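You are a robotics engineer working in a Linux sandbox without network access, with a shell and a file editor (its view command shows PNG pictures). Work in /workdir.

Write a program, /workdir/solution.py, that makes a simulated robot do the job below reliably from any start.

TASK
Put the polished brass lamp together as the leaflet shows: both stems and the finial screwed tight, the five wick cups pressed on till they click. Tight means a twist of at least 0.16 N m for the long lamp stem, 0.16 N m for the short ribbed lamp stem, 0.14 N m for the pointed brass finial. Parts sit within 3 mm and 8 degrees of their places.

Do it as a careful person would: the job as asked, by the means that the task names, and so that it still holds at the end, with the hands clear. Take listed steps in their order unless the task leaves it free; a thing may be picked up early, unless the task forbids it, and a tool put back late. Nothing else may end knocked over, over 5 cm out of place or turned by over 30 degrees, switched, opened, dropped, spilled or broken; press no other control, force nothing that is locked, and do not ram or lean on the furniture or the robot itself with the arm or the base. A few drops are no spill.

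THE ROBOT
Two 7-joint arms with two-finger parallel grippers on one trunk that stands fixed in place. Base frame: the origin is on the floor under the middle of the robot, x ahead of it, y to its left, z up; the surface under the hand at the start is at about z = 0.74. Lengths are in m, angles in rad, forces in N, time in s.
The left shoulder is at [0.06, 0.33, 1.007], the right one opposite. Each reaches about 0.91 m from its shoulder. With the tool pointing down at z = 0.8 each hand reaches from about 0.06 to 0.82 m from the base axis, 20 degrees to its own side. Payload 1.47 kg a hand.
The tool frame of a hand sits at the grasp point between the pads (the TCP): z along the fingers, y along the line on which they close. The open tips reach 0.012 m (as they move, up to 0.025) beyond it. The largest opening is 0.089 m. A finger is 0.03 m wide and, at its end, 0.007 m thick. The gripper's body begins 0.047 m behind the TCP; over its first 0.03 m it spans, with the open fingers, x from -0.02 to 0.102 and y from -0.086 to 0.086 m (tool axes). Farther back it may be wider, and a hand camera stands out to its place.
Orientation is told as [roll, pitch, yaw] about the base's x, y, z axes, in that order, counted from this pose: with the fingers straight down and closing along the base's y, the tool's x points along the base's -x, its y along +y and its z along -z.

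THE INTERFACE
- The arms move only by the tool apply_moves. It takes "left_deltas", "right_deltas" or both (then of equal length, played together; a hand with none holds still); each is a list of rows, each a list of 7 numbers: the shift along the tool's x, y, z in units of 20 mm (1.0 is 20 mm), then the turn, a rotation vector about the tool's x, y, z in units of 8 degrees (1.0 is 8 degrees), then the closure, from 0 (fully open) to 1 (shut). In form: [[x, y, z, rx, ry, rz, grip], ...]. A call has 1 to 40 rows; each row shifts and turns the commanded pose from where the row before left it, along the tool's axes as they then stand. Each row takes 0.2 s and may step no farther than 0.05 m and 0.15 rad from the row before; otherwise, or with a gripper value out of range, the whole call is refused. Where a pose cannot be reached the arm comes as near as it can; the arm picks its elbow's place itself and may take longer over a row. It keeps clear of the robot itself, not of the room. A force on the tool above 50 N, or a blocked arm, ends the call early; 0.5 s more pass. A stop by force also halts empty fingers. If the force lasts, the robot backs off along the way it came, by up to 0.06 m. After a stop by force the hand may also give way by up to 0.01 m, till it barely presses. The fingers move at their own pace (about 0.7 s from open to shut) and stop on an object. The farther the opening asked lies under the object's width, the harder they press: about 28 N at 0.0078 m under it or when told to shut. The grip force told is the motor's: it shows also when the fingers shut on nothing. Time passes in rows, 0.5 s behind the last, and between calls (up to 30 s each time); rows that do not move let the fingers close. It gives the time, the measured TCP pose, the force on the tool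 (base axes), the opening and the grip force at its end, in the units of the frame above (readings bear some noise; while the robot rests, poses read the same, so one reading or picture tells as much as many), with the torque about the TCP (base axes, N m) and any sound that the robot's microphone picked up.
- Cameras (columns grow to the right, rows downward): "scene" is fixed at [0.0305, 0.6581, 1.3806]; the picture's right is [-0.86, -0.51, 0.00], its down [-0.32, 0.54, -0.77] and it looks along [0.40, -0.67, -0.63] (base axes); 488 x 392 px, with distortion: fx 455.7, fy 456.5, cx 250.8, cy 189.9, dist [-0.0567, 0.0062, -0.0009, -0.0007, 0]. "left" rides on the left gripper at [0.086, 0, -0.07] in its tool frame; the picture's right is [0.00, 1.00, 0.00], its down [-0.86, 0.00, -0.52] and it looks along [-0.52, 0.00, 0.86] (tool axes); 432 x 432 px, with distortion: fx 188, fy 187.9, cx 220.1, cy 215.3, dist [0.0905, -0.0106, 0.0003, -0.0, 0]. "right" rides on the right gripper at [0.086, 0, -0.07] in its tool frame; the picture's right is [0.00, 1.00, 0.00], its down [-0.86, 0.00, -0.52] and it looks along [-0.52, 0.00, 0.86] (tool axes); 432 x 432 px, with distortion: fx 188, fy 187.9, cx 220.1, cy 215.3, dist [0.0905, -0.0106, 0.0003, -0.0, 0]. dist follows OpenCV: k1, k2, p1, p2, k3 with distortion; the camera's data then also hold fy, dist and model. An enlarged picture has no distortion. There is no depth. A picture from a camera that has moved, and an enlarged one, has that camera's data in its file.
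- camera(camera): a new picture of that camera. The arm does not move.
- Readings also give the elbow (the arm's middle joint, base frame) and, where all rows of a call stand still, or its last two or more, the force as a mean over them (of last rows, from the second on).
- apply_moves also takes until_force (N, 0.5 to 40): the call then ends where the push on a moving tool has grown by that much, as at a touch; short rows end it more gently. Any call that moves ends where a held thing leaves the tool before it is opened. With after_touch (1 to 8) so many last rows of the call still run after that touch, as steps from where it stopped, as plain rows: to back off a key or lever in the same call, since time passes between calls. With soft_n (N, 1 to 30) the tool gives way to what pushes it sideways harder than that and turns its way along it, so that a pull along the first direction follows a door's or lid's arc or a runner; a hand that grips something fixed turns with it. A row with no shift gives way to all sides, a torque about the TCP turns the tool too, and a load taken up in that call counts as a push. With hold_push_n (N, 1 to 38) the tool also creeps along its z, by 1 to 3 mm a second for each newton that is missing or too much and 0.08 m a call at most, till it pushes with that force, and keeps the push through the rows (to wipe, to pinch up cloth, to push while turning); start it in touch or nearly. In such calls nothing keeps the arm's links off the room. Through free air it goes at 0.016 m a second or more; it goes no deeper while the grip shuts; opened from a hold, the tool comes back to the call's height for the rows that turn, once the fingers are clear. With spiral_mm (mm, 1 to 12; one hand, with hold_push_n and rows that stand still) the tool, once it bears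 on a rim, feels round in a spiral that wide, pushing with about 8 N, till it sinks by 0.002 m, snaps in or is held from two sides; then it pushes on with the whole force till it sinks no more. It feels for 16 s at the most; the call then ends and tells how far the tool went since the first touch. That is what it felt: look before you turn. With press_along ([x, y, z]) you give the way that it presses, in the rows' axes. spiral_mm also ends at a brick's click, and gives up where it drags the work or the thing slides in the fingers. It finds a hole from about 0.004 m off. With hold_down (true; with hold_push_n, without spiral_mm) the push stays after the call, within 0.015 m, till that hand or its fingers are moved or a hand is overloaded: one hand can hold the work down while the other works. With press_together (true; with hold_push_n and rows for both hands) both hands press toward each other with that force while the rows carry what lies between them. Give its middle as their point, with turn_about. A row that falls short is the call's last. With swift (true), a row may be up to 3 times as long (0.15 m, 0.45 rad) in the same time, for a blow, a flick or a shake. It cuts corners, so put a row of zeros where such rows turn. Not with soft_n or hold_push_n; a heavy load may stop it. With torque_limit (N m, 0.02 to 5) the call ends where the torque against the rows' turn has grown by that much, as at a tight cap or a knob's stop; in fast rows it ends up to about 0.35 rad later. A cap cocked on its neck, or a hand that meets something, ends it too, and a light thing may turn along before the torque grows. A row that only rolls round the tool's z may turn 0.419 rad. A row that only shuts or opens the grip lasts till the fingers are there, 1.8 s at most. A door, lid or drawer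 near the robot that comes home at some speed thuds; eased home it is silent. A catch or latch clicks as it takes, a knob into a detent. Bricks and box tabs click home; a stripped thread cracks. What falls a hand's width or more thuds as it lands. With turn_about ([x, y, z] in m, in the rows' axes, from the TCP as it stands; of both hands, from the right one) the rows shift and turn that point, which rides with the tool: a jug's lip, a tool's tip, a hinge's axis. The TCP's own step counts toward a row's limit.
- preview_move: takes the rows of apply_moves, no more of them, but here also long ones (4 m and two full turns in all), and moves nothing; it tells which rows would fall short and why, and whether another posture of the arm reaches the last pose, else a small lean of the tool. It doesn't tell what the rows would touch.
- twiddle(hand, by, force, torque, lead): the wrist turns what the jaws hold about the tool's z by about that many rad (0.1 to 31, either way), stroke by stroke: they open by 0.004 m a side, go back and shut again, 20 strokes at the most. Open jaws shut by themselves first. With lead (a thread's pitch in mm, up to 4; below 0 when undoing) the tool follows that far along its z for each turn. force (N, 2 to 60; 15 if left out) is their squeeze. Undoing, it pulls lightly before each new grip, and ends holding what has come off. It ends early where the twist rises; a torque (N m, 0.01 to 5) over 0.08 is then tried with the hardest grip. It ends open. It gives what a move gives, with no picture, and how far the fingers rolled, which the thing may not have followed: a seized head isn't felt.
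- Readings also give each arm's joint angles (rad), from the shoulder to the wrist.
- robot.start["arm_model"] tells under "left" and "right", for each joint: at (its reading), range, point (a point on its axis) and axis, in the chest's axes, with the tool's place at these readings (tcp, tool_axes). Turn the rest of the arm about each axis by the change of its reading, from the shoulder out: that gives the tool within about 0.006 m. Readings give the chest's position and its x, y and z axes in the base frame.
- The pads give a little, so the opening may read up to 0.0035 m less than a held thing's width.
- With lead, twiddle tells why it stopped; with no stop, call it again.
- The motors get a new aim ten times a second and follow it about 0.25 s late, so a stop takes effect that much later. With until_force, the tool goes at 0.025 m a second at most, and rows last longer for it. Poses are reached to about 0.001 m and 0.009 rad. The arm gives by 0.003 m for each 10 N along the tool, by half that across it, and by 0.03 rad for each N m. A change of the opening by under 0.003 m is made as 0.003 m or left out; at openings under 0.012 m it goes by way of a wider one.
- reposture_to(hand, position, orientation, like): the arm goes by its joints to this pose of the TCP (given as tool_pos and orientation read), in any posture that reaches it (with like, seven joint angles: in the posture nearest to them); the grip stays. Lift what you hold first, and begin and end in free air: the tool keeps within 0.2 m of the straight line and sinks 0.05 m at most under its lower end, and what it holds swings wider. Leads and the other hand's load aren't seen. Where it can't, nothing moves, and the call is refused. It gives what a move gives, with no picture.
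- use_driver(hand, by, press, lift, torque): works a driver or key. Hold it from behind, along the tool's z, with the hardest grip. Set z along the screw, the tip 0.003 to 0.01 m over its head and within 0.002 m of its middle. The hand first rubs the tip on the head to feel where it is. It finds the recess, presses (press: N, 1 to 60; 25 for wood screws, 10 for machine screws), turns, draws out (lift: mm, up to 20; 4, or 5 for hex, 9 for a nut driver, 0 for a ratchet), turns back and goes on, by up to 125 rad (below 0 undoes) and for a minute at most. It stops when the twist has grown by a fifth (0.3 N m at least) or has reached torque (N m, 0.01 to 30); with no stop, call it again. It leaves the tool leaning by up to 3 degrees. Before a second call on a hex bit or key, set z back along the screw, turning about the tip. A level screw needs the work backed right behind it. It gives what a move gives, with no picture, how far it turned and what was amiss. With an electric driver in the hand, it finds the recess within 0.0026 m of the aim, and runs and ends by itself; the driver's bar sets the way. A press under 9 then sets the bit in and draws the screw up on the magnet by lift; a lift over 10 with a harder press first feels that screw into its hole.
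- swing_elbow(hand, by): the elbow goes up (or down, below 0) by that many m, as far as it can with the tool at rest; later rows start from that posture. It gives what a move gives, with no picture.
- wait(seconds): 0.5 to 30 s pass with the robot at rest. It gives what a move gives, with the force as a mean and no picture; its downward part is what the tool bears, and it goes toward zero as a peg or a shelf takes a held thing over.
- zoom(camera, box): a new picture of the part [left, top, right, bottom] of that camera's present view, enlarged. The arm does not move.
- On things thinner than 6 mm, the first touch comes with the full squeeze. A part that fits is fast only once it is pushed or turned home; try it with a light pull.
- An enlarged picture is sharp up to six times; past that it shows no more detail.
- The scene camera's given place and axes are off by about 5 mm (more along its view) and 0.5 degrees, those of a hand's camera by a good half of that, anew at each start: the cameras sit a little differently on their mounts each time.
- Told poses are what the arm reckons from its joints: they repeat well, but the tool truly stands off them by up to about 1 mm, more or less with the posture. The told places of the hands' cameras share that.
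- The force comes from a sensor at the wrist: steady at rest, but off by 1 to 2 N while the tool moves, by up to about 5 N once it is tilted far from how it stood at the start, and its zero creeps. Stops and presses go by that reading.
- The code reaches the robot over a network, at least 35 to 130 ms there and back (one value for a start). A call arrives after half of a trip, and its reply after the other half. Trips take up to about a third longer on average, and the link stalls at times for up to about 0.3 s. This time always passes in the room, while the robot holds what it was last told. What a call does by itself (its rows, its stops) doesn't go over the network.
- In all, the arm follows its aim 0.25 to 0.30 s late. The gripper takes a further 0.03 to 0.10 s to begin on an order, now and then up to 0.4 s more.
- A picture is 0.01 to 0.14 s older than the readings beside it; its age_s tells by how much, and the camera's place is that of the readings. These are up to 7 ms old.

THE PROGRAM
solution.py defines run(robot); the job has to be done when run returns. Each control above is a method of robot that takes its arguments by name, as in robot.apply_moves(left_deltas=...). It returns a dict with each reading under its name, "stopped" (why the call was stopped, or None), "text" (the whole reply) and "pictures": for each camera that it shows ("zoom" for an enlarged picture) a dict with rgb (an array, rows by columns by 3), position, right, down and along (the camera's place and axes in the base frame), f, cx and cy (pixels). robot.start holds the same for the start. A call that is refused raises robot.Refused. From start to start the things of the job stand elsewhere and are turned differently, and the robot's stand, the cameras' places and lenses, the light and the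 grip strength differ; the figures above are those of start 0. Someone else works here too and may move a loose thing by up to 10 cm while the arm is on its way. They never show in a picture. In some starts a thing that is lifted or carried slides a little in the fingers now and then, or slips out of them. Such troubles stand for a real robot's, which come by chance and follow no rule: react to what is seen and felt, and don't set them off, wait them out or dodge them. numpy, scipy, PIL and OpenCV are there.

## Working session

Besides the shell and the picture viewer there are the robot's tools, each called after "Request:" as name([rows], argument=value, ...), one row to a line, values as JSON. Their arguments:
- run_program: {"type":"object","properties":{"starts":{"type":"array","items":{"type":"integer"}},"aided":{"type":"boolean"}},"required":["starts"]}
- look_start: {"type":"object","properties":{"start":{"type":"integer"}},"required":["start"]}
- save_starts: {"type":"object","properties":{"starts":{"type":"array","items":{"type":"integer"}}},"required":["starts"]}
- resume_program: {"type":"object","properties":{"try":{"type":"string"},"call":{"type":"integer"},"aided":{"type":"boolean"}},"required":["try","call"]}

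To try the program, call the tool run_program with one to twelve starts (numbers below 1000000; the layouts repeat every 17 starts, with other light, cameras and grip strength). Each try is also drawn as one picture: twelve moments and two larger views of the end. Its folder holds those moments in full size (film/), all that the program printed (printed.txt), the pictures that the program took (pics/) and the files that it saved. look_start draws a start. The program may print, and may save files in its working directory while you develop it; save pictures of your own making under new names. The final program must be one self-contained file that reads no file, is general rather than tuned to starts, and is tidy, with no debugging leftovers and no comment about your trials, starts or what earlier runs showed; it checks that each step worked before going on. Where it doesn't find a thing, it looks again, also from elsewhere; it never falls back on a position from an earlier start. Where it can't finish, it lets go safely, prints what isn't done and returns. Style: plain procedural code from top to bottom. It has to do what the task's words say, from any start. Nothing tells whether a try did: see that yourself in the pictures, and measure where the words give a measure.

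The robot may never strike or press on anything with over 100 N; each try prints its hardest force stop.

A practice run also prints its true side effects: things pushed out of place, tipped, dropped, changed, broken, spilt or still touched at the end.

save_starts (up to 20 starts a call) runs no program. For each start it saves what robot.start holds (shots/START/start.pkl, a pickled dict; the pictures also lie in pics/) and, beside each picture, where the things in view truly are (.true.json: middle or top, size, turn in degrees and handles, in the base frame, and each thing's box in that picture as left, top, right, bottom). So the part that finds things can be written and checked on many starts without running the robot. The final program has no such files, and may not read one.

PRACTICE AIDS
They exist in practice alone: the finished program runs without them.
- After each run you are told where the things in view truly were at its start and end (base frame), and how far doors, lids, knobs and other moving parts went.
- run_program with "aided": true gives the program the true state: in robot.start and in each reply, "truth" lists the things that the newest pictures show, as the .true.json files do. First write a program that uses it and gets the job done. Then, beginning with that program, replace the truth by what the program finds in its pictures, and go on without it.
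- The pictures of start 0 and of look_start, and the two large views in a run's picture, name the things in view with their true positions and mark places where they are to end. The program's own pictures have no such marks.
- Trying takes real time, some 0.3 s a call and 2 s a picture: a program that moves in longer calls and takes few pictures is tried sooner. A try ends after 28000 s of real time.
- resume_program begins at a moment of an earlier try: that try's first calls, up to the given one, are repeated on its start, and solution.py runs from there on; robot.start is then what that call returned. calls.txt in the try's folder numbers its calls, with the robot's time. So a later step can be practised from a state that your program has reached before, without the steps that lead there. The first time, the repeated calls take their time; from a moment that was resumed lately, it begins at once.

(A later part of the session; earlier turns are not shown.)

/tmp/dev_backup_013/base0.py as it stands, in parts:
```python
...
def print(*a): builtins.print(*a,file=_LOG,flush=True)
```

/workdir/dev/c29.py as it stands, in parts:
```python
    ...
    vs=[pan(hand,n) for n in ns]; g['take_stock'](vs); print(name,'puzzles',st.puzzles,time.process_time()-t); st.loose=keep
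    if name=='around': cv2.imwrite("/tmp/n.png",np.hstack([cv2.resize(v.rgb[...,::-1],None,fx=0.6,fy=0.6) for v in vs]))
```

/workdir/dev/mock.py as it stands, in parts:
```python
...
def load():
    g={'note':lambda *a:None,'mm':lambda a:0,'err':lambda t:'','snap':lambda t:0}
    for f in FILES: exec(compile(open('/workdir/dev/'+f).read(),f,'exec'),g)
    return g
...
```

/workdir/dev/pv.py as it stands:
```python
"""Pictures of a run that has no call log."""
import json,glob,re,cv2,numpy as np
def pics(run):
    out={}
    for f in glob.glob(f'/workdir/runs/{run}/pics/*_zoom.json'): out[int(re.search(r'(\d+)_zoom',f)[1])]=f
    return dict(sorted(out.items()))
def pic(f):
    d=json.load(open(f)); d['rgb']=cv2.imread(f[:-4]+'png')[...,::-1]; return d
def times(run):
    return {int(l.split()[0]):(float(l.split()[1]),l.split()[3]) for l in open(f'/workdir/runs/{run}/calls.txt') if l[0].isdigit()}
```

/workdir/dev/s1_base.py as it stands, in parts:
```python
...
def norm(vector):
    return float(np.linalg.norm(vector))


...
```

Request:
run_program(starts=[130,131,132,133,134,135,136,137,138,139])

```text
start 130: the program ran to its end; ended at 1501 s after 1253 calls; force stops 0; side effects: none; picture: runs/025_start130/film.png
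truly, at the start (base frame, m): wide drip dish middle [0.539, 0.304, 0.762], turned -61.0 degrees; brass bead middle [0.287, 0.182, 0.762], turned -18.0 degrees; five-armed lamp ring middle [0.305, 0.345, 0.764], turned -65.0 degrees; brass bead middle [0.27, 0.091, 0.762], turned -33.0 degrees; five-lipped oil bowl middle [0.346, -0.207, 0.763], turned -2.0 degrees; long lamp stem middle [0.406, 0.165, 0.767], turned 180.0 degrees; short ribbed lamp stem middle [0.518, -0.057, 0.766], turned -73.0 degrees; small wick cup middle [0.264, -0.008, 0.765], turned 31.0 degrees; small wick cup middle [0.323, -0.016, 0.765], turned 2.0 degrees; small wick cup middle [0.313, -0.287, 0.753], turned -28.0 degrees; small wick cup middle [0.25, -0.208, 0.765], turned 16.0 degrees; small wick cup middle [0.439, -0.094, 0.765], turned 88.0 degrees; pointed brass finial middle [0.462, -0.317, 0.754], turned 91.0 degrees; brass lamp foot middle [0.429, 0.06, 0.799], turned 90.0 degrees; red felt board middle [0.389, 0.06, 0.746], turned -90.0 degrees; brass lamp leaflet middle [0.665, -0.147, 0.873], turned -90.0 degrees
truly, at the end (base frame, m): wide drip dish middle [0.432, 0.06, 0.808], turned -62.0 degrees; brass bead middle [0.432, 0.06, 0.942], turned -20.0 degrees; five-armed lamp ring middle [0.436, 0.057, 0.92], turned -131.0 degrees; brass bead middle [0.431, 0.06, 0.828], turned -33.0 degrees; five-lipped oil bowl middle [0.432, 0.061, 1.008], turned 8.0 degrees; long lamp stem middle [0.432, 0.06, 0.899], turned 5.0 degrees; short ribbed lamp stem middle [0.432, 0.06, 0.99], turned 109.0 degrees; small wick cup middle [0.377, 0.065, 0.938], turned -87.0 degrees; small wick cup middle [0.42, 0.115, 0.938], turned 107.0 degrees; small wick cup middle [0.48, 0.089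, 0.938], turned 2.0 degrees; small wick cup middle [0.411, 0.009, 0.938], turned -94.0 degrees; small wick cup middle [0.475, 0.024, 0.938], turned 51.0 degrees; pointed brass finial middle [0.432, 0.06, 1.047], turned -87.0 degrees
Trying again: the cup slipped out of the fingers
Trying again: the cup slipped out of the fingers
The lamp is put together.

start 131: the program ran to its end; ended at 1464 s after 1206 calls; force stops 0; side effects: none; picture: runs/025_start131/film.png
truly, at the start (base frame, m): wide drip dish middle [0.54, 0.258, 0.762], turned -108.0 degrees; brass bead middle [0.394, 0.085, 0.762], turned 90.0 degrees; five-armed lamp ring middle [0.348, 0.213, 0.764], turned 50.0 degrees; brass bead middle [0.295, 0.023, 0.762], turned 17.0 degrees; five-lipped oil bowl middle [0.516, -0.237, 0.763], turned 18.0 degrees; long lamp stem middle [0.523, 0.074, 0.767], turned -11.0 degrees; short ribbed lamp stem middle [0.559, -0.153, 0.766], turned -50.0 degrees; small wick cup middle [0.287, -0.1, 0.765], turned -45.0 degrees; small wick cup middle [0.425, -0.147, 0.765], turned -159.0 degrees; small wick cup middle [0.314, -0.212, 0.765], turned 126.0 degrees; small wick cup middle [0.374, -0.385, 0.753], turned 103.0 degrees; small wick cup middle [0.513, -0.398, 0.753], turned -18.0 degrees; pointed brass finial middle [0.61, -0.434, 0.754], turned 122.0 degrees; brass lamp foot middle [0.479, -0.04, 0.799], turned 90.0 degrees; red felt board middle [0.439, -0.04, 0.746], turned -90.0 degrees; brass lamp leaflet middle [0.756, -0.239, 0.873], turned -89.0 degrees
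truly, at the end (base frame, m): wide drip dish middle [0.485, -0.037, 0.808], turned -115.0 degrees; brass bead middle [0.485, -0.036, 0.828], turned 81.0 degrees; five-armed lamp ring middle [0.484, -0.031, 0.92], turned 13.0 degrees; brass bead middle [0.486, -0.036, 0.942], turned 2.0 degrees; five-lipped oil bowl middle [0.486, -0.036, 1.008], turned 15.0 degrees; long lamp stem middle [0.486, -0.036, 0.899], turned -49.0 degrees; short ribbed lamp stem middle [0.486, -0.036, 0.99], turned 86.0 degrees; small wick cup middle [0.534, -0.007, 0.938], turned -19.0 degrees; small wick cup middle [0.528, -0.073, 0.938], turned 162.0 degrees; small wick cup middle [0.464, -0.088, 0.938], turned 12.0 degrees; small wick cup middle [0.473, 0.018, 0.938], turned -149.0 degrees; small wick cup middle [0.43, -0.032, 0.938], turned 163.0 degrees; pointed brass finial middle [0.486, -0.036, 1.047], turned 12.0 degrees
Trying again: the bead slipped out of the fingers
Trying again: the short slipped out of the fingers
The lamp is put together.

start 132: the program ran to its end; ended at 1434 s after 1165 calls; force stops 0; side effects: none; picture: runs/025_start132/film.png
truly, at the start (base frame, m): wide drip dish middle [0.565, 0.126, 0.759], turned -177.0 degrees; brass bead middle [0.364, 0.014, 0.762], turned 46.0 degrees; five-armed lamp ring middle [0.299, 0.143, 0.764], turned 110.0 degrees; brass bead middle [0.533, -0.189, 0.762], turned -41.0 degrees; five-lipped oil bowl middle [0.529, -0.347, 0.763], turned 175.0 degrees; long lamp stem middle [0.333, -0.099, 0.766], turned 2.0 degrees; short ribbed lamp stem middle [0.238, -0.112, 0.766], turned -52.0 degrees; small wick cup middle [0.284, -0.023, 0.765], turned 180.0 degrees; small wick cup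 middle [0.3, -0.163, 0.765], turned -65.0 degrees; small wick cup middle [0.379, -0.448, 0.753], turned -176.0 degrees; small wick cup middle [0.264, -0.435, 0.753], turned -66.0 degrees; small wick cup middle [0.357, -0.39, 0.765], turned 178.0 degrees; pointed brass finial middle [0.347, -0.27, 0.766], turned 28.0 degrees; brass lamp foot middle [0.429, -0.09, 0.799], turned 90.0 degrees; brass lamp leaflet middle [0.72, -0.378, 0.873], turned -90.0 degrees; red felt board middle [0.389, -0.09, 0.746], turned -90.0 degrees
truly, at the end (base frame, m): wide drip dish middle [0.43, -0.09, 0.808], turned -178.0 degrees; brass bead middle [0.431, -0.09, 0.828], turned 46.0 degrees; five-armed lamp ring middle [0.426, -0.09, 0.92], turned 93.0 degrees; brass bead middle [0.431, -0.09, 0.942], turned -43.0 degrees; five-lipped oil bowl middle [0.431, -0.09, 1.008], turned 163.0 degrees; long lamp stem middle [0.431, -0.09, 0.899], turned -105.0 degrees; small wick cup middle [0.411, -0.037, 0.938], turned -120.0 degrees; small wick cup middle [0.475, -0.055, 0.938], turned -101.0 degrees; small wick cup middle [0.478, -0.12, 0.938], turned -95.0 degrees; pointed brass finial middle [0.431, -0.09, 1.047], turned 174.0 degrees
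The lamp is put together.

start 133: the program ran to its end; ended at 1493 s after 1212 calls; force stops 0; side effects: none; picture: runs/025_start133/film.png
truly, at the start (base frame, m): wide drip dish middle [0.608, 0.246, 0.76], turned -29.0 degrees; brass bead middle [0.482, 0.217, 0.762], turned 118.0 degrees; five-armed lamp ring middle [0.399, 0.337, 0.764], turned -179.0 degrees; brass bead middle [0.408, -0.08, 0.762], turned -163.0 degrees; five-lipped oil bowl middle [0.543, -0.268, 0.763], turned 179.0 degrees; long lamp stem middle [0.342, 0.071, 0.767], turned 172.0 degrees; short ribbed lamp stem middle [0.661, -0.084, 0.754], turned 155.0 degrees; small wick cup middle [0.294, -0.126, 0.765], turned -179.0 degrees; small wick cup middle [0.298, -0.235, 0.765], turned 128.0 degrees; small wick cup middle [0.526, -0.083, 0.765], turned -93.0 degrees; small wick cup middle [0.446, -0.19, 0.765], turned 158.0 degrees; small wick cup middle [0.393, -0.265, 0.765], turned 73.0 degrees; pointed brass finial middle [0.335, -0.289, 0.754], turned -91.0 degrees; brass lamp foot middle [0.479, 0.06, 0.799], turned 90.0 degrees; red felt board middle [0.439, 0.06, 0.746], turned -90.0 degrees; brass lamp leaflet middle [0.793, -0.126, 0.873], turned -85.0 degrees
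truly, at the end (base frame, m): wide drip dish middle [0.478, 0.061, 0.808], turned -31.0 degrees; brass bead middle [0.478, 0.062, 0.828], turned 115.0 degrees; five-armed lamp ring middle [0.476, 0.057, 0.92], turned 164.0 degrees; brass bead middle [0.478, 0.062, 0.942], turned -159.0 degrees; five-lipped oil bowl middle [0.477, 0.062, 1.008], turned 164.0 degrees; long lamp stem middle [0.477, 0.062, 0.899], turned 174.0 degrees; short ribbed lamp stem middle [0.477, 0.062, 0.99], turned -155.0 degrees; small wick cup middle [0.525, 0.031, 0.938], turned 152.0 degrees; small wick cup middle [0.458, 0.114, 0.938], turned -125.0 degrees; small wick cup middle [0.522, 0.096, 0.938], turned -60.0 degrees; small wick cup middle [0.422, 0.059, 0.938], turned -124.0 degrees; small wick cup middle [0.463, 0.008, 0.938], turned 39.0 degrees; pointed brass finial middle [0.477, 0.062, 1.047], turned 131.0 degrees
Trying again: the ring slipped out of the fingers
Trying again: the cup slipped out of the fingers
The lamp is put together.

start 134: the program ran to its end; ended at 1594 s after 1292 calls; force stops 0; side effects: none; picture: runs/025_start134/film.png
truly, at the start (base frame, m): wide drip dish middle [0.487, 0.274, 0.762], turned 3.0 degrees; brass bead middle [0.309, 0.1, 0.762], turned -78.0 degrees; five-armed lamp ring middle [0.307, 0.34, 0.764], turned 47.0 degrees; brass bead middle [0.233, -0.048, 0.762], turned 72.0 degrees; five-lipped oil bowl middle [0.522, -0.217, 0.763], turned -165.0 degrees; long lamp stem middle [0.545, 0.071, 0.765], turned -26.0 degrees; short ribbed lamp stem middle [0.247, 0.171, 0.766], turned 25.0 degrees; small wick cup middle [0.246, 0.054, 0.765], turned 180.0 degrees; small wick cup middle [0.481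, -0.074, 0.765], turned 23.0 degrees; small wick cup middle [0.332, -0.312, 0.753], turned 40.0 degrees; small wick cup middle [0.265, -0.297, 0.753], turned 58.0 degrees; small wick cup middle [0.305, -0.235, 0.765], turned -136.0 degrees; pointed brass finial middle [0.262, -0.126, 0.766], turned 29.0 degrees; brass lamp foot middle [0.429, 0.06, 0.799], turned 90.0 degrees; red felt board middle [0.389, 0.06, 0.746], turned -90.0 degrees; brass lamp leaflet middle [0.721, -0.115, 0.873], turned -91.0 degrees
truly, at the end (base frame, m): wide drip dish middle [0.431, 0.06, 0.808], turned -4.0 degrees; brass bead middle [0.43, 0.059, 0.828], turned -86.0 degrees; five-armed lamp ring middle [0.429, 0.065, 0.92], turned 14.0 degrees; brass bead middle [0.431, 0.06, 0.942], turned 74.0 degrees; five-lipped oil bowl middle [0.43, 0.059, 1.008], turned -130.0 degrees; long lamp stem middle [0.43, 0.059, 0.899], turned -137.0 degrees; short ribbed lamp stem middle [0.43, 0.059, 0.99], turned -99.0 degrees; small wick cup middle [0.473, 0.024, 0.938], turned 164.0 degrees; small wick cup middle [0.478, 0.089, 0.938], turned 52.0 degrees; small wick cup middle [0.409, 0.008, 0.938], turned -67.0 degrees; small wick cup middle [0.375, 0.064, 0.938], turned -132.0 degrees; small wick cup middle [0.417, 0.114, 0.938], turned -29.0 degrees; pointed brass finial middle [0.43, 0.059, 1.047], turned 50.0 degrees
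Trying again: the cup is not where it was
Trying again: the cup is not where it was
Trying again: the cup is not where it was
Trying again: the cup is not where it was
Trying again: the cup is not where it was
The lamp is put together.

start 135: the program ran to its end; ended at 1465 s after 1151 calls; force stops 0; side effects: none; picture: runs/025_start135/film.png
truly, at the start (base frame, m): wide drip dish middle [0.612, 0.242, 0.759], turned 101.0 degrees; brass bead middle [0.374, 0.021, 0.762], turned -74.0 degrees; five-armed lamp ring middle [0.351, 0.265, 0.764], turned 107.0 degrees; brass bead middle [0.298, -0.118, 0.762], turned -23.0 degrees; five-lipped oil bowl middle [0.439, -0.258, 0.763], turned 175.0 degrees; long lamp stem middle [0.411, 0.131, 0.767], turned 38.0 degrees; short ribbed lamp stem middle [0.572, -0.121, 0.766], turned -98.0 degrees; small wick cup middle [0.292, -0.058, 0.765], turned -108.0 degrees; small wick cup middle [0.369, -0.066, 0.765], turned -109.0 degrees; small wick cup middle [0.32, -0.351, 0.753], turned -174.0 degrees; small wick cup middle [0.523, -0.154, 0.765], turned -168.0 degrees; small wick cup middle [0.422, -0.351, 0.753], turned 172.0 degrees; pointed brass finial middle [0.366, -0.292, 0.765], turned 126.0 degrees; brass lamp foot middle [0.479, 0.01, 0.799], turned 90.0 degrees; red felt board middle [0.439, 0.01, 0.746], turned -90.0 degrees; brass lamp leaflet middle [0.736, -0.278, 0.873], turned -86.0 degrees
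truly, at the end (base frame, m): wide drip dish middle [0.482, 0.012, 0.808], turned 101.0 degrees; brass bead middle [0.482, 0.011, 0.828], turned -69.0 degrees; five-armed lamp ring middle [0.477, 0.012, 0.92], turned 85.0 degrees; brass bead middle [0.483, 0.011, 0.942], turned -26.0 degrees; five-lipped oil bowl middle [0.482, 0.012, 1.008], turned 157.0 degrees; long lamp stem middle [0.482, 0.011, 0.899], turned -67.0 degrees; short ribbed lamp stem middle [0.482, 0.011, 0.99], turned 78.0 degrees; small wick cup middle [0.461, -0.04, 0.938], turned 142.0 degrees; small wick cup middle [0.525, -0.025, 0.938], turned 179.0 degrees; small wick cup middle [0.427, 0.016, 0.938], turned 3.0 degrees; small wick cup middle [0.53, 0.04, 0.938], turned -148.0 degrees; small wick cup middle [0.47, 0.066, 0.938], turned -81.0 degrees; pointed brass finial middle [0.482, 0.011, 1.047], turned -128.0 degrees
Trying again: the fingers missed the bead
Trying again: the long slipped out of the fingers
The lamp is put together.

start 136: the program ran to its end; ended at 1564 s after 1282 calls; force stops 0; side effects: none; picture: runs/025_start136/film.png
truly, at the start (base frame, m): wide drip dish middle [0.513, 0.258, 0.762], turned -38.0 degrees; brass bead middle [0.327, 0.107, 0.762], turned 6.0 degrees; five-armed lamp ring middle [0.299, 0.243, 0.764], turned 110.0 degrees; brass bead middle [0.368, -0.093, 0.762], turned -164.0 degrees; five-lipped oil bowl middle [0.513, -0.204, 0.763], turned 94.0 degrees; long lamp stem middle [0.423, 0.115, 0.766], turned -80.0 degrees; short ribbed lamp stem middle [0.44, -0.091, 0.766], turned -21.0 degrees; small wick cup middle [0.235, -0.302, 0.765], turned -6.0 degrees; small wick cup middle [0.492, -0.12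, 0.765], turned 150.0 degrees; small wick cup middle [0.266, -0.193, 0.765], turned -99.0 degrees; small wick cup middle [0.477, -0.333, 0.755], turned -129.0 degrees; small wick cup middle [0.429, -0.185, 0.765], turned 26.0 degrees; pointed brass finial middle [0.326, -0.382, 0.754], turned 32.0 degrees; brass lamp foot middle [0.429, 0.01, 0.799], turned 90.0 degrees; red felt board middle [0.389, 0.01, 0.746], turned -90.0 degrees; brass lamp leaflet middle [0.722, -0.152, 0.873], turned -92.0 degrees
truly, at the end (base frame, m): wide drip dish middle [0.432, 0.01, 0.808], turned -39.0 degrees; brass bead middle [0.431, 0.011, 0.942], turned 5.0 degrees; five-armed lamp ring middle [0.426, 0.01, 0.92], turned 93.0 degrees; brass bead middle [0.431, 0.011, 0.828], turned -165.0 degrees; five-lipped oil bowl middle [0.431, 0.011, 1.008], turned 93.0 degrees; long lamp stem middle [0.431, 0.011, 0.899], turned -61.0 degrees; short ribbed lamp stem middle [0.431, 0.011, 0.99], turned 86.0 degrees; small wick cup middle [0.376, 0.008, 0.938], turned -129.0 degrees; small wick cup middle [0.411, 0.063, 0.938], turned 2.0 degrees; small wick cup middle [0.417, -0.043, 0.938], turned 5.0 degrees; pointed brass finial middle [0.431, 0.011, 1.047], turned -63.0 degrees
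Trying again: the finial slipped out of the fingers
Trying again: the cup slipped out of the fingers
The lamp is put together.

start 137: the program ran to its end; ended at 1240 s after 1142 calls; force stops 0; side effects: sa finial is still touched; picture: runs/025_start137/film.png
truly, at the start (base frame, m): wide drip dish middle [0.544, 0.234, 0.762], turned 5.0 degrees; brass bead middle [0.289, 0.157, 0.762], turned 6.0 degrees; five-armed lamp ring middle [0.334, 0.36, 0.764], turned 75.0 degrees; brass bead middle [0.236, 0.106, 0.762], turned -5.0 degrees; five-lipped oil bowl middle [0.485, -0.092, 0.763], turned -172.0 degrees; long lamp stem middle [0.391, 0.164, 0.769], turned 116.0 degrees; short ribbed lamp stem middle [0.244, -0.195, 0.766], turned 44.0 degrees; small wick cup middle [0.323, -0.047, 0.765], turned 66.0 degrees; small wick cup middle [0.215, 0.166, 0.755], turned 90.0 degrees; small wick cup middle [0.346, -0.302, 0.753], turned -81.0 degrees; small wick cup middle [0.433, -0.294, 0.753], turned 169.0 degrees; small wick cup middle [0.328, -0.227, 0.765], turned 162.0 degrees; pointed brass finial middle [0.262, -0.089, 0.765], turned -18.0 degrees; brass lamp foot middle [0.429, 0.06, 0.799], turned 90.0 degrees; red felt board middle [0.389, 0.06, 0.746], turned -90.0 degrees; brass lamp leaflet middle [0.726, -0.203, 0.873], turned -98.0 degrees
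truly, at the end (base frame, m): wide drip dish middle [0.43, 0.06, 0.808], turned 5.0 degrees; brass bead middle [0.43, 0.06, 0.828], turned 7.0 degrees; five-armed lamp ring middle [0.424, 0.061, 0.92], turned 86.0 degrees; brass bead middle [0.43, 0.06, 0.942], turned -6.0 degrees; five-lipped oil bowl middle [0.429, 0.06, 1.008], turned 158.0 degrees; long lamp stem middle [0.429, 0.06, 0.899], turned 5.0 degrees; short ribbed lamp stem middle [0.429, 0.06, 0.99], turned 92.0 degrees; small wick cup middle [0.477, 0.09, 0.938], turned 98.0 degrees; small wick cup middle [0.473, 0.024, 0.938], turned -70.0 degrees; small wick cup middle [0.374, 0.064, 0.938], turned 102.0 degrees; small wick cup middle [0.409, 0.008, 0.938], turned 146.0 degrees; small wick cup middle [0.416, 0.115, 0.938], turned -106.0 degrees; pointed brass finial middle [0.172, -0.1, 0.746], turned 0.0 degrees
Trying again: the fingers missed the cup
Trying again: the finial is not where it was
Trying again: the finial slipped out of the fingers
Trying again: the fingers met something above the finial
Trying again: no grip on the finial was found
Trying again: no grip on the finial was found
Trying again: no grip on the finial was found
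Trying again: no grip on the finial was found
Trying again: no grip on the finial was found
Not finished: no grip on the finial was found. Still to be put on: finial

start 138: the program ran to its end; ended at 1338 s after 1106 calls; force stops 0; side effects: none; picture: runs/025_start138/film.png
truly, at the start (base frame, m): wide drip dish middle [0.593, 0.198, 0.762], turned -138.0 degrees; brass bead middle [0.337, 0.031, 0.762], turned 166.0 degrees; five-armed lamp ring middle [0.416, 0.171, 0.764], turned 85.0 degrees; brass bead middle [0.577, -0.156, 0.762], turned -21.0 degrees; five-lipped oil bowl middle [0.578, -0.263, 0.763], turned -106.0 degrees; long lamp stem middle [0.345, -0.043, 0.767], turned 7.0 degrees; short ribbed lamp stem middle [0.397, -0.147, 0.766], turned 173.0 degrees; small wick cup middle [0.289, -0.271, 0.765], turned 169.0 degrees; small wick cup middle [0.306, -0.172, 0.765], turned 135.0 degrees; small wick cup middle [0.388, -0.214, 0.765], turned -86.0 degrees; small wick cup middle [0.416, -0.403, 0.753], turned 148.0 degrees; small wick cup middle [0.352, -0.385, 0.755], turned -152.0 degrees; pointed brass finial middle [0.482, -0.389, 0.754], turned -162.0 degrees; brass lamp foot middle [0.479, -0.04, 0.799], turned 90.0 degrees; red felt board middle [0.439, -0.04, 0.746], turned -90.0 degrees
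truly, at the end (base frame, m): wide drip dish middle [0.48, -0.039, 0.808], turned -151.0 degrees; brass bead middle [0.481, -0.039, 0.942], turned 163.0 degrees; five-armed lamp ring middle [0.476, -0.038, 0.92], turned 83.0 degrees; brass bead middle [0.481, -0.039, 0.828], turned -35.0 degrees; five-lipped oil bowl middle [0.481, -0.039, 1.008], turned -135.0 degrees; long lamp stem middle [0.481, -0.039, 0.899], turned -98.0 degrees; short ribbed lamp stem middle [0.481, -0.039, 0.99], turned 68.0 degrees; small wick cup middle [0.522, -0.077, 0.938], turned 127.0 degrees; small wick cup middle [0.426, -0.031, 0.938], turned -162.0 degrees; small wick cup middle [0.471, 0.016, 0.938], turned -72.0 degrees; small wick cup middle [0.53, -0.012, 0.938], turned 176.0 degrees
The lamp is put together.

start 139: the program ran to its end; ended at 1363 s after 1120 calls; force stops 0; side effects: none; picture: runs/025_start139/film.png
truly, at the start (base frame, m): wide drip dish middle [0.564, 0.243, 0.762], turned -114.0 degrees; brass bead middle [0.588, 0.022, 0.762], turned 123.0 degrees; five-armed lamp ring middle [0.373, 0.157, 0.764], turned -84.0 degrees; brass bead middle [0.298, -0.01, 0.762], turned -9.0 degrees; five-lipped oil bowl middle [0.502, -0.368, 0.763], turned 57.0 degrees; long lamp stem middle [0.563, 0.089, 0.767], turned -108.0 degrees; short ribbed lamp stem middle [0.584, -0.179, 0.766], turned -46.0 degrees; small wick cup middle [0.286, -0.136, 0.765], turned 98.0 degrees; small wick cup middle [0.34, -0.118, 0.765], turned 105.0 degrees; small wick cup middle [0.307, -0.225, 0.765], turned 3.0 degrees; small wick cup middle [0.305, -0.34, 0.765], turned 154.0 degrees; small wick cup middle [0.392, -0.409, 0.753], turned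 -73.0 degrees; pointed brass finial middle [0.363, -0.198, 0.765], turned -99.0 degrees; brass lamp foot middle [0.479, -0.04, 0.799], turned 90.0 degrees; red felt board middle [0.439, -0.04, 0.746], turned -90.0 degrees
truly, at the end (base frame, m): wide drip dish middle [0.482, -0.04, 0.808], turned -118.0 degrees; brass bead middle [0.482, -0.039, 0.828], turned 120.0 degrees; five-armed lamp ring middle [0.486, -0.036, 0.92], turned -54.0 degrees; brass bead middle [0.482, -0.039, 0.942], turned -9.0 degrees; five-lipped oil bowl middle [0.482, -0.039, 1.008], turned 89.0 degrees; long lamp stem middle [0.482, -0.039, 0.899], turned -148.0 degrees; short ribbed lamp stem middle [0.482, -0.039, 0.99], turned 119.0 degrees; small wick cup middle [0.426, -0.039, 0.938], turned 168.0 degrees; small wick cup middle [0.465, 0.014, 0.938], turned 109.0 degrees; small wick cup middle [0.527, -0.006, 0.938], turned 167.0 degrees; pointed brass finial middle [0.482, -0.039, 1.047], turned 138.0 degrees
The lamp is put together.
```

```bash
cd /workdir/dev; cmp final_v2.py ../solution.py && echo same; cat c22.py; python3 c22.py "{'025_start130':(0.432,0.06),'025_start131':(0.486,-0.036),'025_start132':(0.431,-0.09),'025_start133':(0.477,0.062),'025_start134':(0.43,0.059),'025_start135':(0.482,0.011),'025_start136':(0.431,0.011),'025_start138':(0.481,-0.039),'025_start139':(0.482,-0.039)}"; for s in 130 131 132 133 134 135 136 137 138 139; do ls ../runs/025_start$s | tr '\n' ' '; echo; done | sort | uniq -c
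```

```text
same
from pv import *
import sys
from mock import load
g=load()
ends=eval(sys.argv[1]); rows=[]
for run,(x,y) in ends.items():
    P=list(pics(run).values())[-18:]; row=[]
    for k in range(3):
        p=g['stitch']([pic(f) for f in P[6*k:6*k+6]],560.0)
        A=np.array([p['right'],p['down'],p['along']]); pts=np.array([[x+a,y+b,z] for a in(-.07,.07) for b in (-.07,.07) for z in (0.75,0.96)]+[[x,y,1.08]])
        s=(pts-p['position'])@A.T; px=s[:,:2]/s[:,2:]*560+[p['cx'],p['cy']]
        c=(px.min(0)+px.max(0))/2; h=np.ptp(px,axis=0).max()/2; f=130/h
        im=cv2.warpAffine(np.ascontiguousarray(p['rgb'][...,::-1]),np.array([[f,0,130-f*c[0]],[0,f,130-f*c[1]]]),(260,260),flags=cv2.INTER_AREA)
        cv2.putText(im,run[-3:],(4,18),0,0.6,(255,255,255),2); row.append(im)
    rows.append(np.hstack(row))
rows+=[np.zeros_like(rows[0])]*(len(rows)%2)
cv2.imwrite('/tmp/m.png',np.vstack([np.hstack(rows[i:i+2]) for i in range(0,len(rows),2)]))
     10 calls.txt film film.png pics printed.txt solution.py 
```

View /workdir/runs/025_start137/film.png

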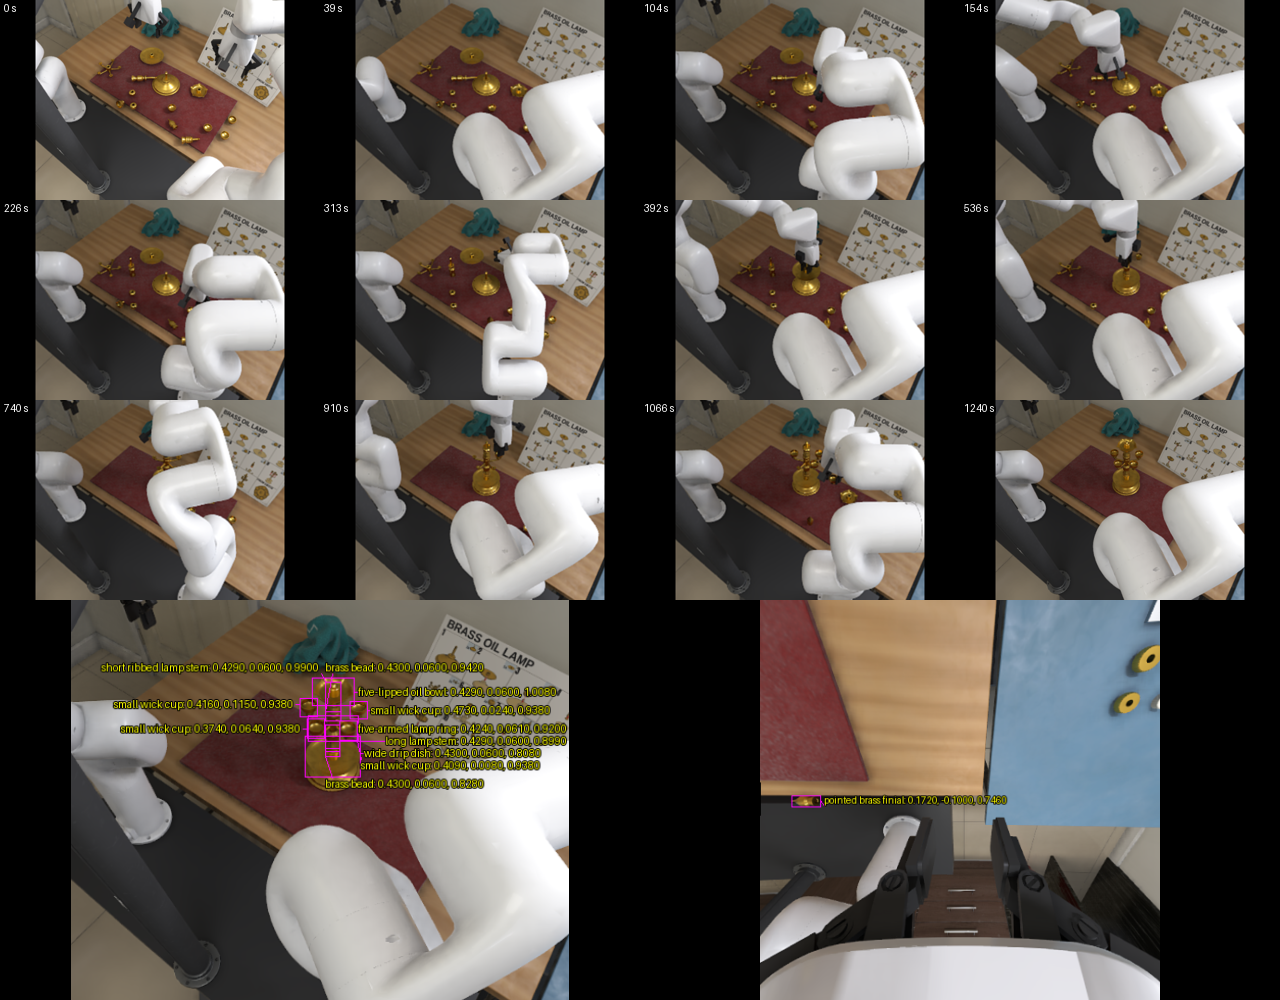

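View /tmp/m.png

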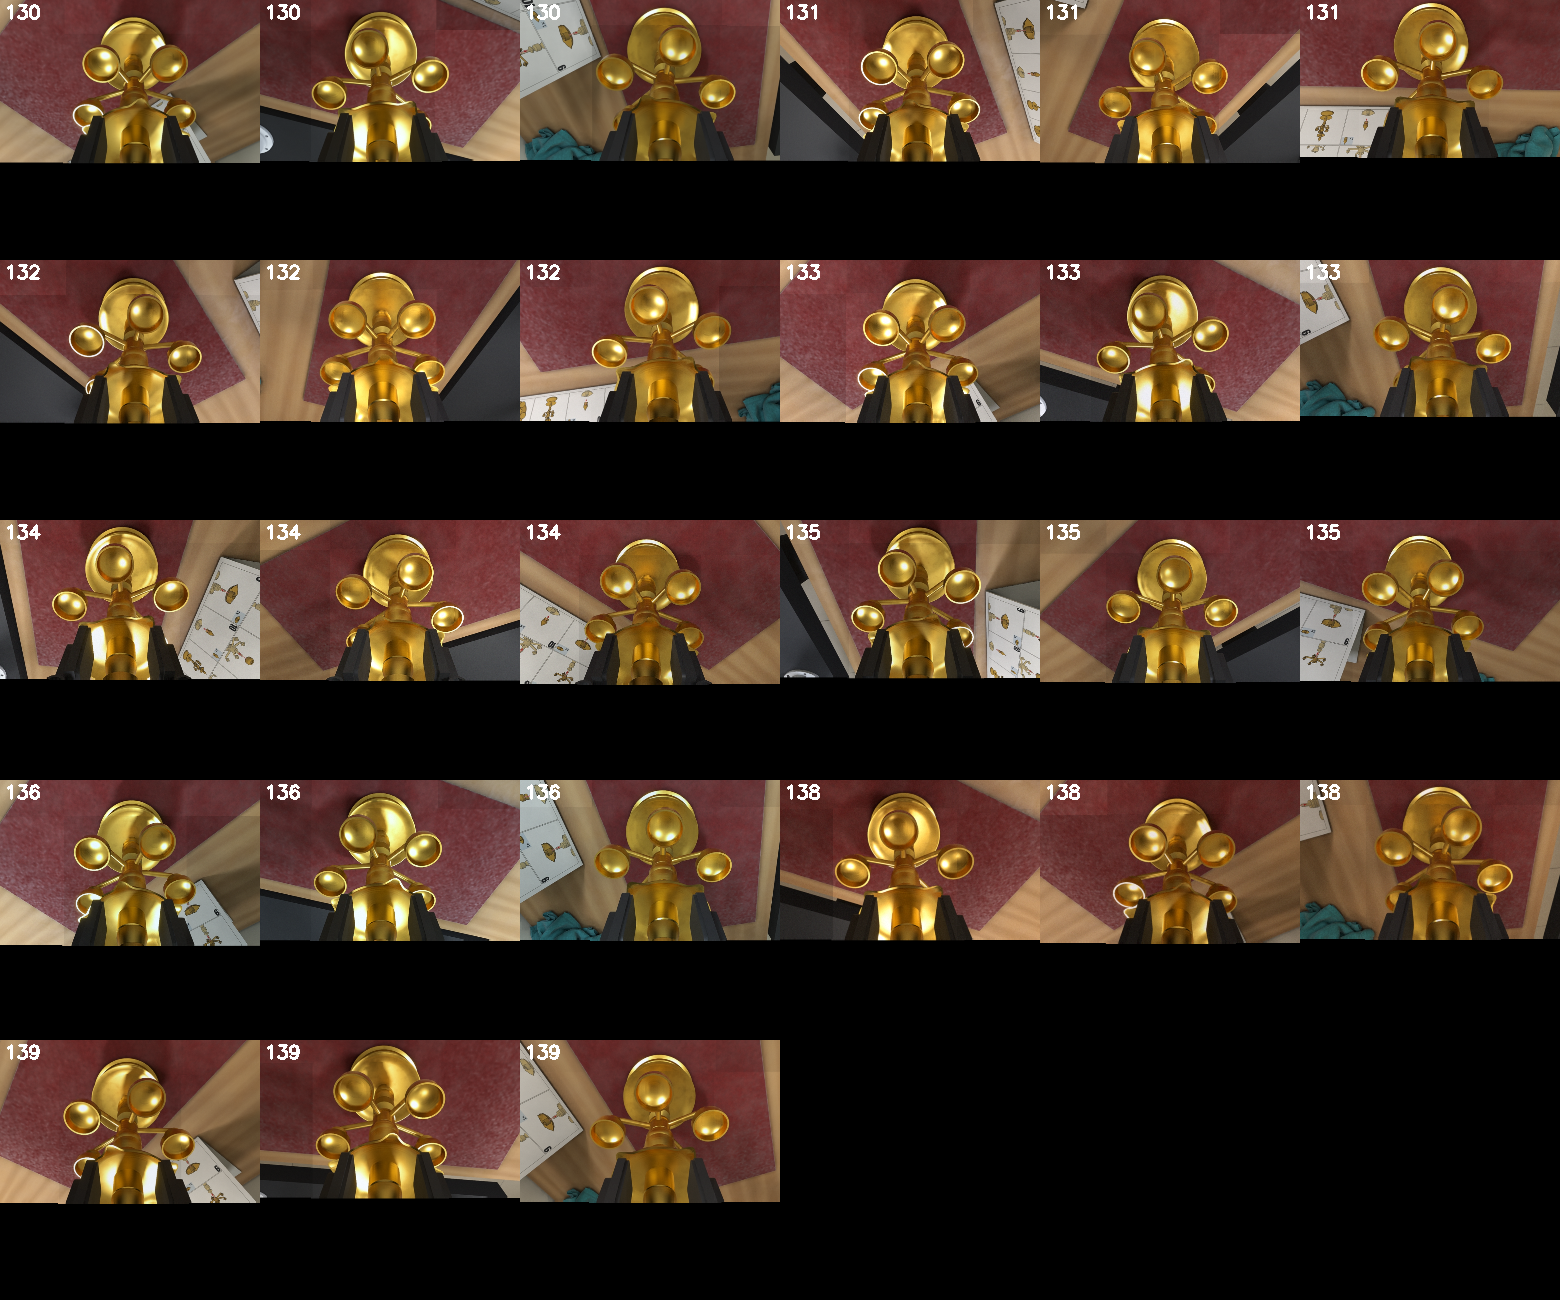

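```bash
cd /workdir/dev; python3 - <<'E'
# bowl yaw against ring yaw (mod 72) and shift of the lamp, from the truth that the batch reported
d={130:(-131,8,(.429,.06),(.432,.06)),131:(13,15,(.479,-.04),(.486,-.036)),132:(93,163,(.429,-.09),(.431,-.09)),133:(164,164,(.479,.06),(.477,.062)),134:(14,-130,(.429,.06),(.43,.059)),135:(85,157,(.479,.01),(.482,.011)),136:(93,93,(.429,.01),(.431,.011)),138:(83,-135,(.479,-.04),(.481,-.039)),139:(-54,89,(.479,-.04),(.482,-.039))}
import numpy as np
for s,(r,b,p,q) in d.items(): print(s,(b-r+36)%72-36,round(np.linalg.norm(np.subtract(p,q))*1e3,1))
E
python3 - <<'E'
import sys; sys.path.insert(0,'/workdir/dev')
import pv
for s in (134,137):
    run=f'025_start{s}'; T=pv.times(run); print(s,len(T),max(T))
E
tail -5 ../runs/025_start137/calls.txt
```

```text
130 -5 3.0
131 2 8.1
132 -2 2.0
133 0 2.8
134 0 1.4
135 0 3.2
136 0 2.2
138 -2 2.2
139 -1 3.2
134 1292 1292
137 1142 1142
1138 1233.9 s zoom
1139 1234.8 s preview_move
1140 1236.0 s apply_moves
1141 1238.5 s apply_moves
1142 1239.8 s reposture_to
```

```bash
cd /workdir/dev; cat > c31.py <<'E'
from pv import *
import glob
from mock import load
g=load()
def events(run):
    """close-ups that are directly followed by a search's panorama"""
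    P=pics(run); ns=list(P); pos=[np.array(json.load(open(P[n]))['position']) for n in ns]
    pan=lambda k:k+5<len(ns) and ns[k+5]-ns[k]==5 and np.allclose(pos[k],pos[k+5],atol=1e-3)
    out=[];k=0;last=None
    while k<len(ns):
        if pan(k):
            if last is not None: out.append((ns[last],ns[k:k+6]))
            last=None;k+=6
        else: last=k;k+=1
    return P,out
rows=[]
for run in ('025_start134','025_start137'):
    P,ev=events(run); a=[];b=[]
    for n,pan in ev[:6]:
        im=cv2.resize(pic(P[n])['rgb'][...,::-1],(250,250)); cv2.putText(im,f'{run[-3:]} {n}',(4,18),0,0.6,(255,255,255),2); a.append(im)
        b.append(cv2.resize(g['stitch']([pic(P[k]) for k in pan],560.0)['rgb'][...,::-1],(250,173),interpolation=cv2.INTER_AREA))
        print(run,n,pic(P[n])['position'])
    for r in (a,b): rows.append(np.hstack(r+[np.zeros_like(r[0])]*(6-len(r))))
cv2.imwrite('/tmp/m.png',np.vstack(rows))
im=cv2.imread('/workdir/runs/025_start138/film.png'); cv2.imwrite('/tmp/n.png',cv2.resize(im[600:,:640],None,fx=1.6,fy=1.6))
E
python3 c31.py; sed -n 1,22p ../solution.py; grep -niE "trial|start [0-9]|debug|todo|earlier run" ../solution.py
```

```text
025_start134 167 [0.4665, 0.0614, 0.9886]
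025_start134 815 [0.3923, -0.2357, 0.9479]
025_start134 847 [0.3922, -0.2353, 0.9479]
025_start134 878 [0.3925, -0.2354, 0.9475]
025_start134 910 [0.3915, -0.2349, 0.9472]
025_start134 942 [0.3926, -0.2361, 0.9481]
025_start137 86 [0.2231, -0.0903, 1.11]
025_start137 166 [0.4491, 0.0841, 0.9895]
025_start137 763 [0.7105, 0.1162, 0.9346]
025_start137 1035 [0.1899, -0.031, 0.9508]
025_start137 1065 [0.3386, -0.0341, 0.8587]
025_start137 1099 [0.1489, 0.0024, 0.9137]
"""Assemble the brass oil lamp.

The hand cameras find the parts by fitting their outlines. Parts that lie are stood up first;
then each one is taken from above and put on the lamp in the order of the leaflet.
Lengths are in metres, but the outlines of the parts are given in millimetres.
"""
from contextlib import suppress
from itertools import islice
from types import SimpleNamespace as Record

import cv2
import numpy as np
from scipy import ndimage
from scipy.optimize import least_squares
from scipy.spatial import cKDTree

HANDS = ("left", "right")
SIDE = {"left": 1, "right": -1}
UP = np.array([0.0, 0.0, 1.0])
FINGERS_DOWN = np.diag([-1.0, 1.0, -1.0])
FIFTH = 2 * np.pi / 5
```

View /tmp/m.png

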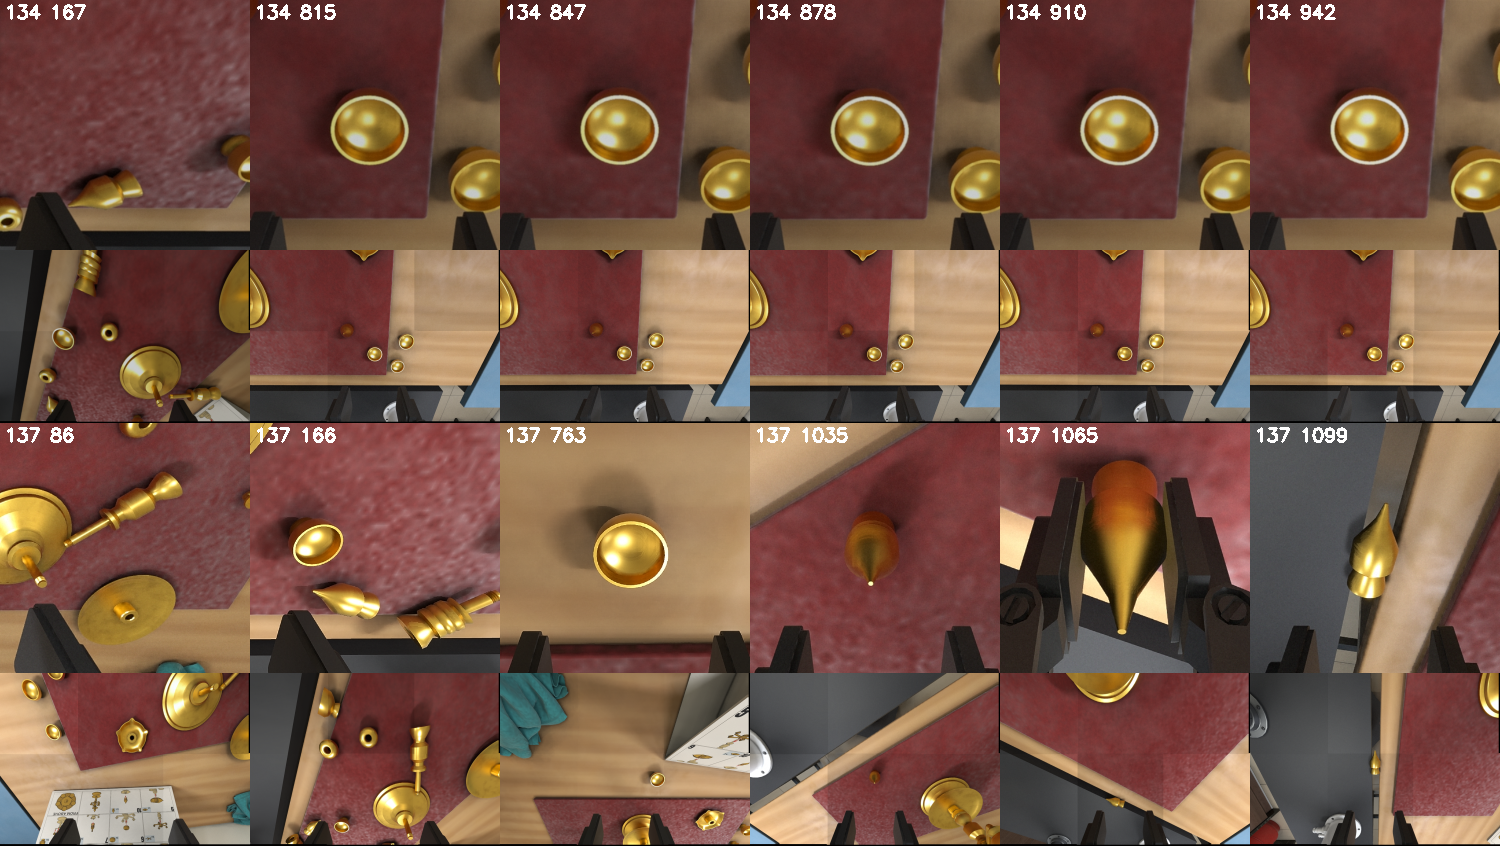

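View /tmp/n.png

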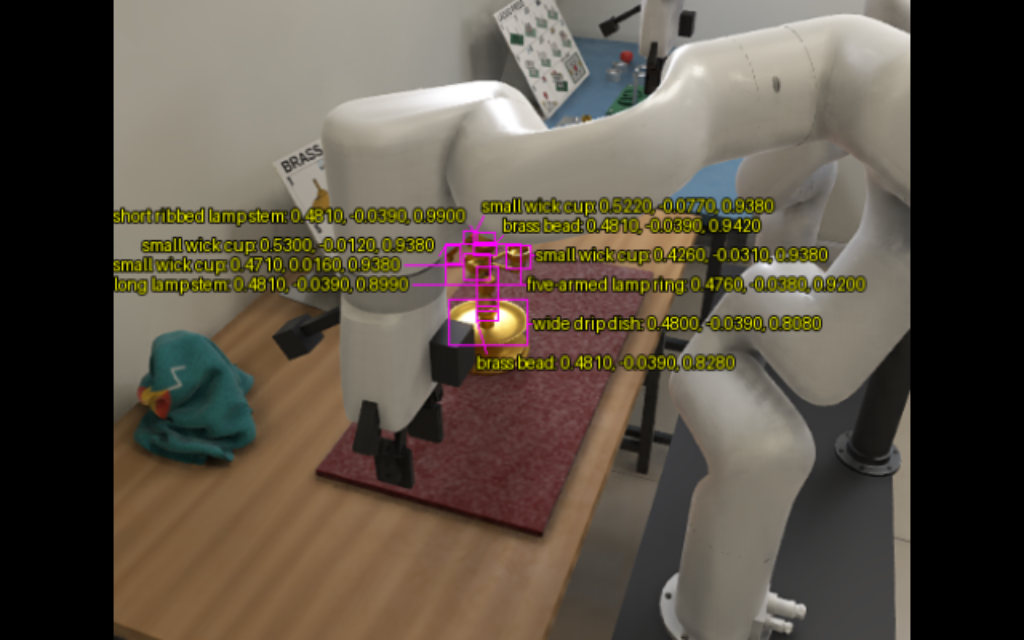

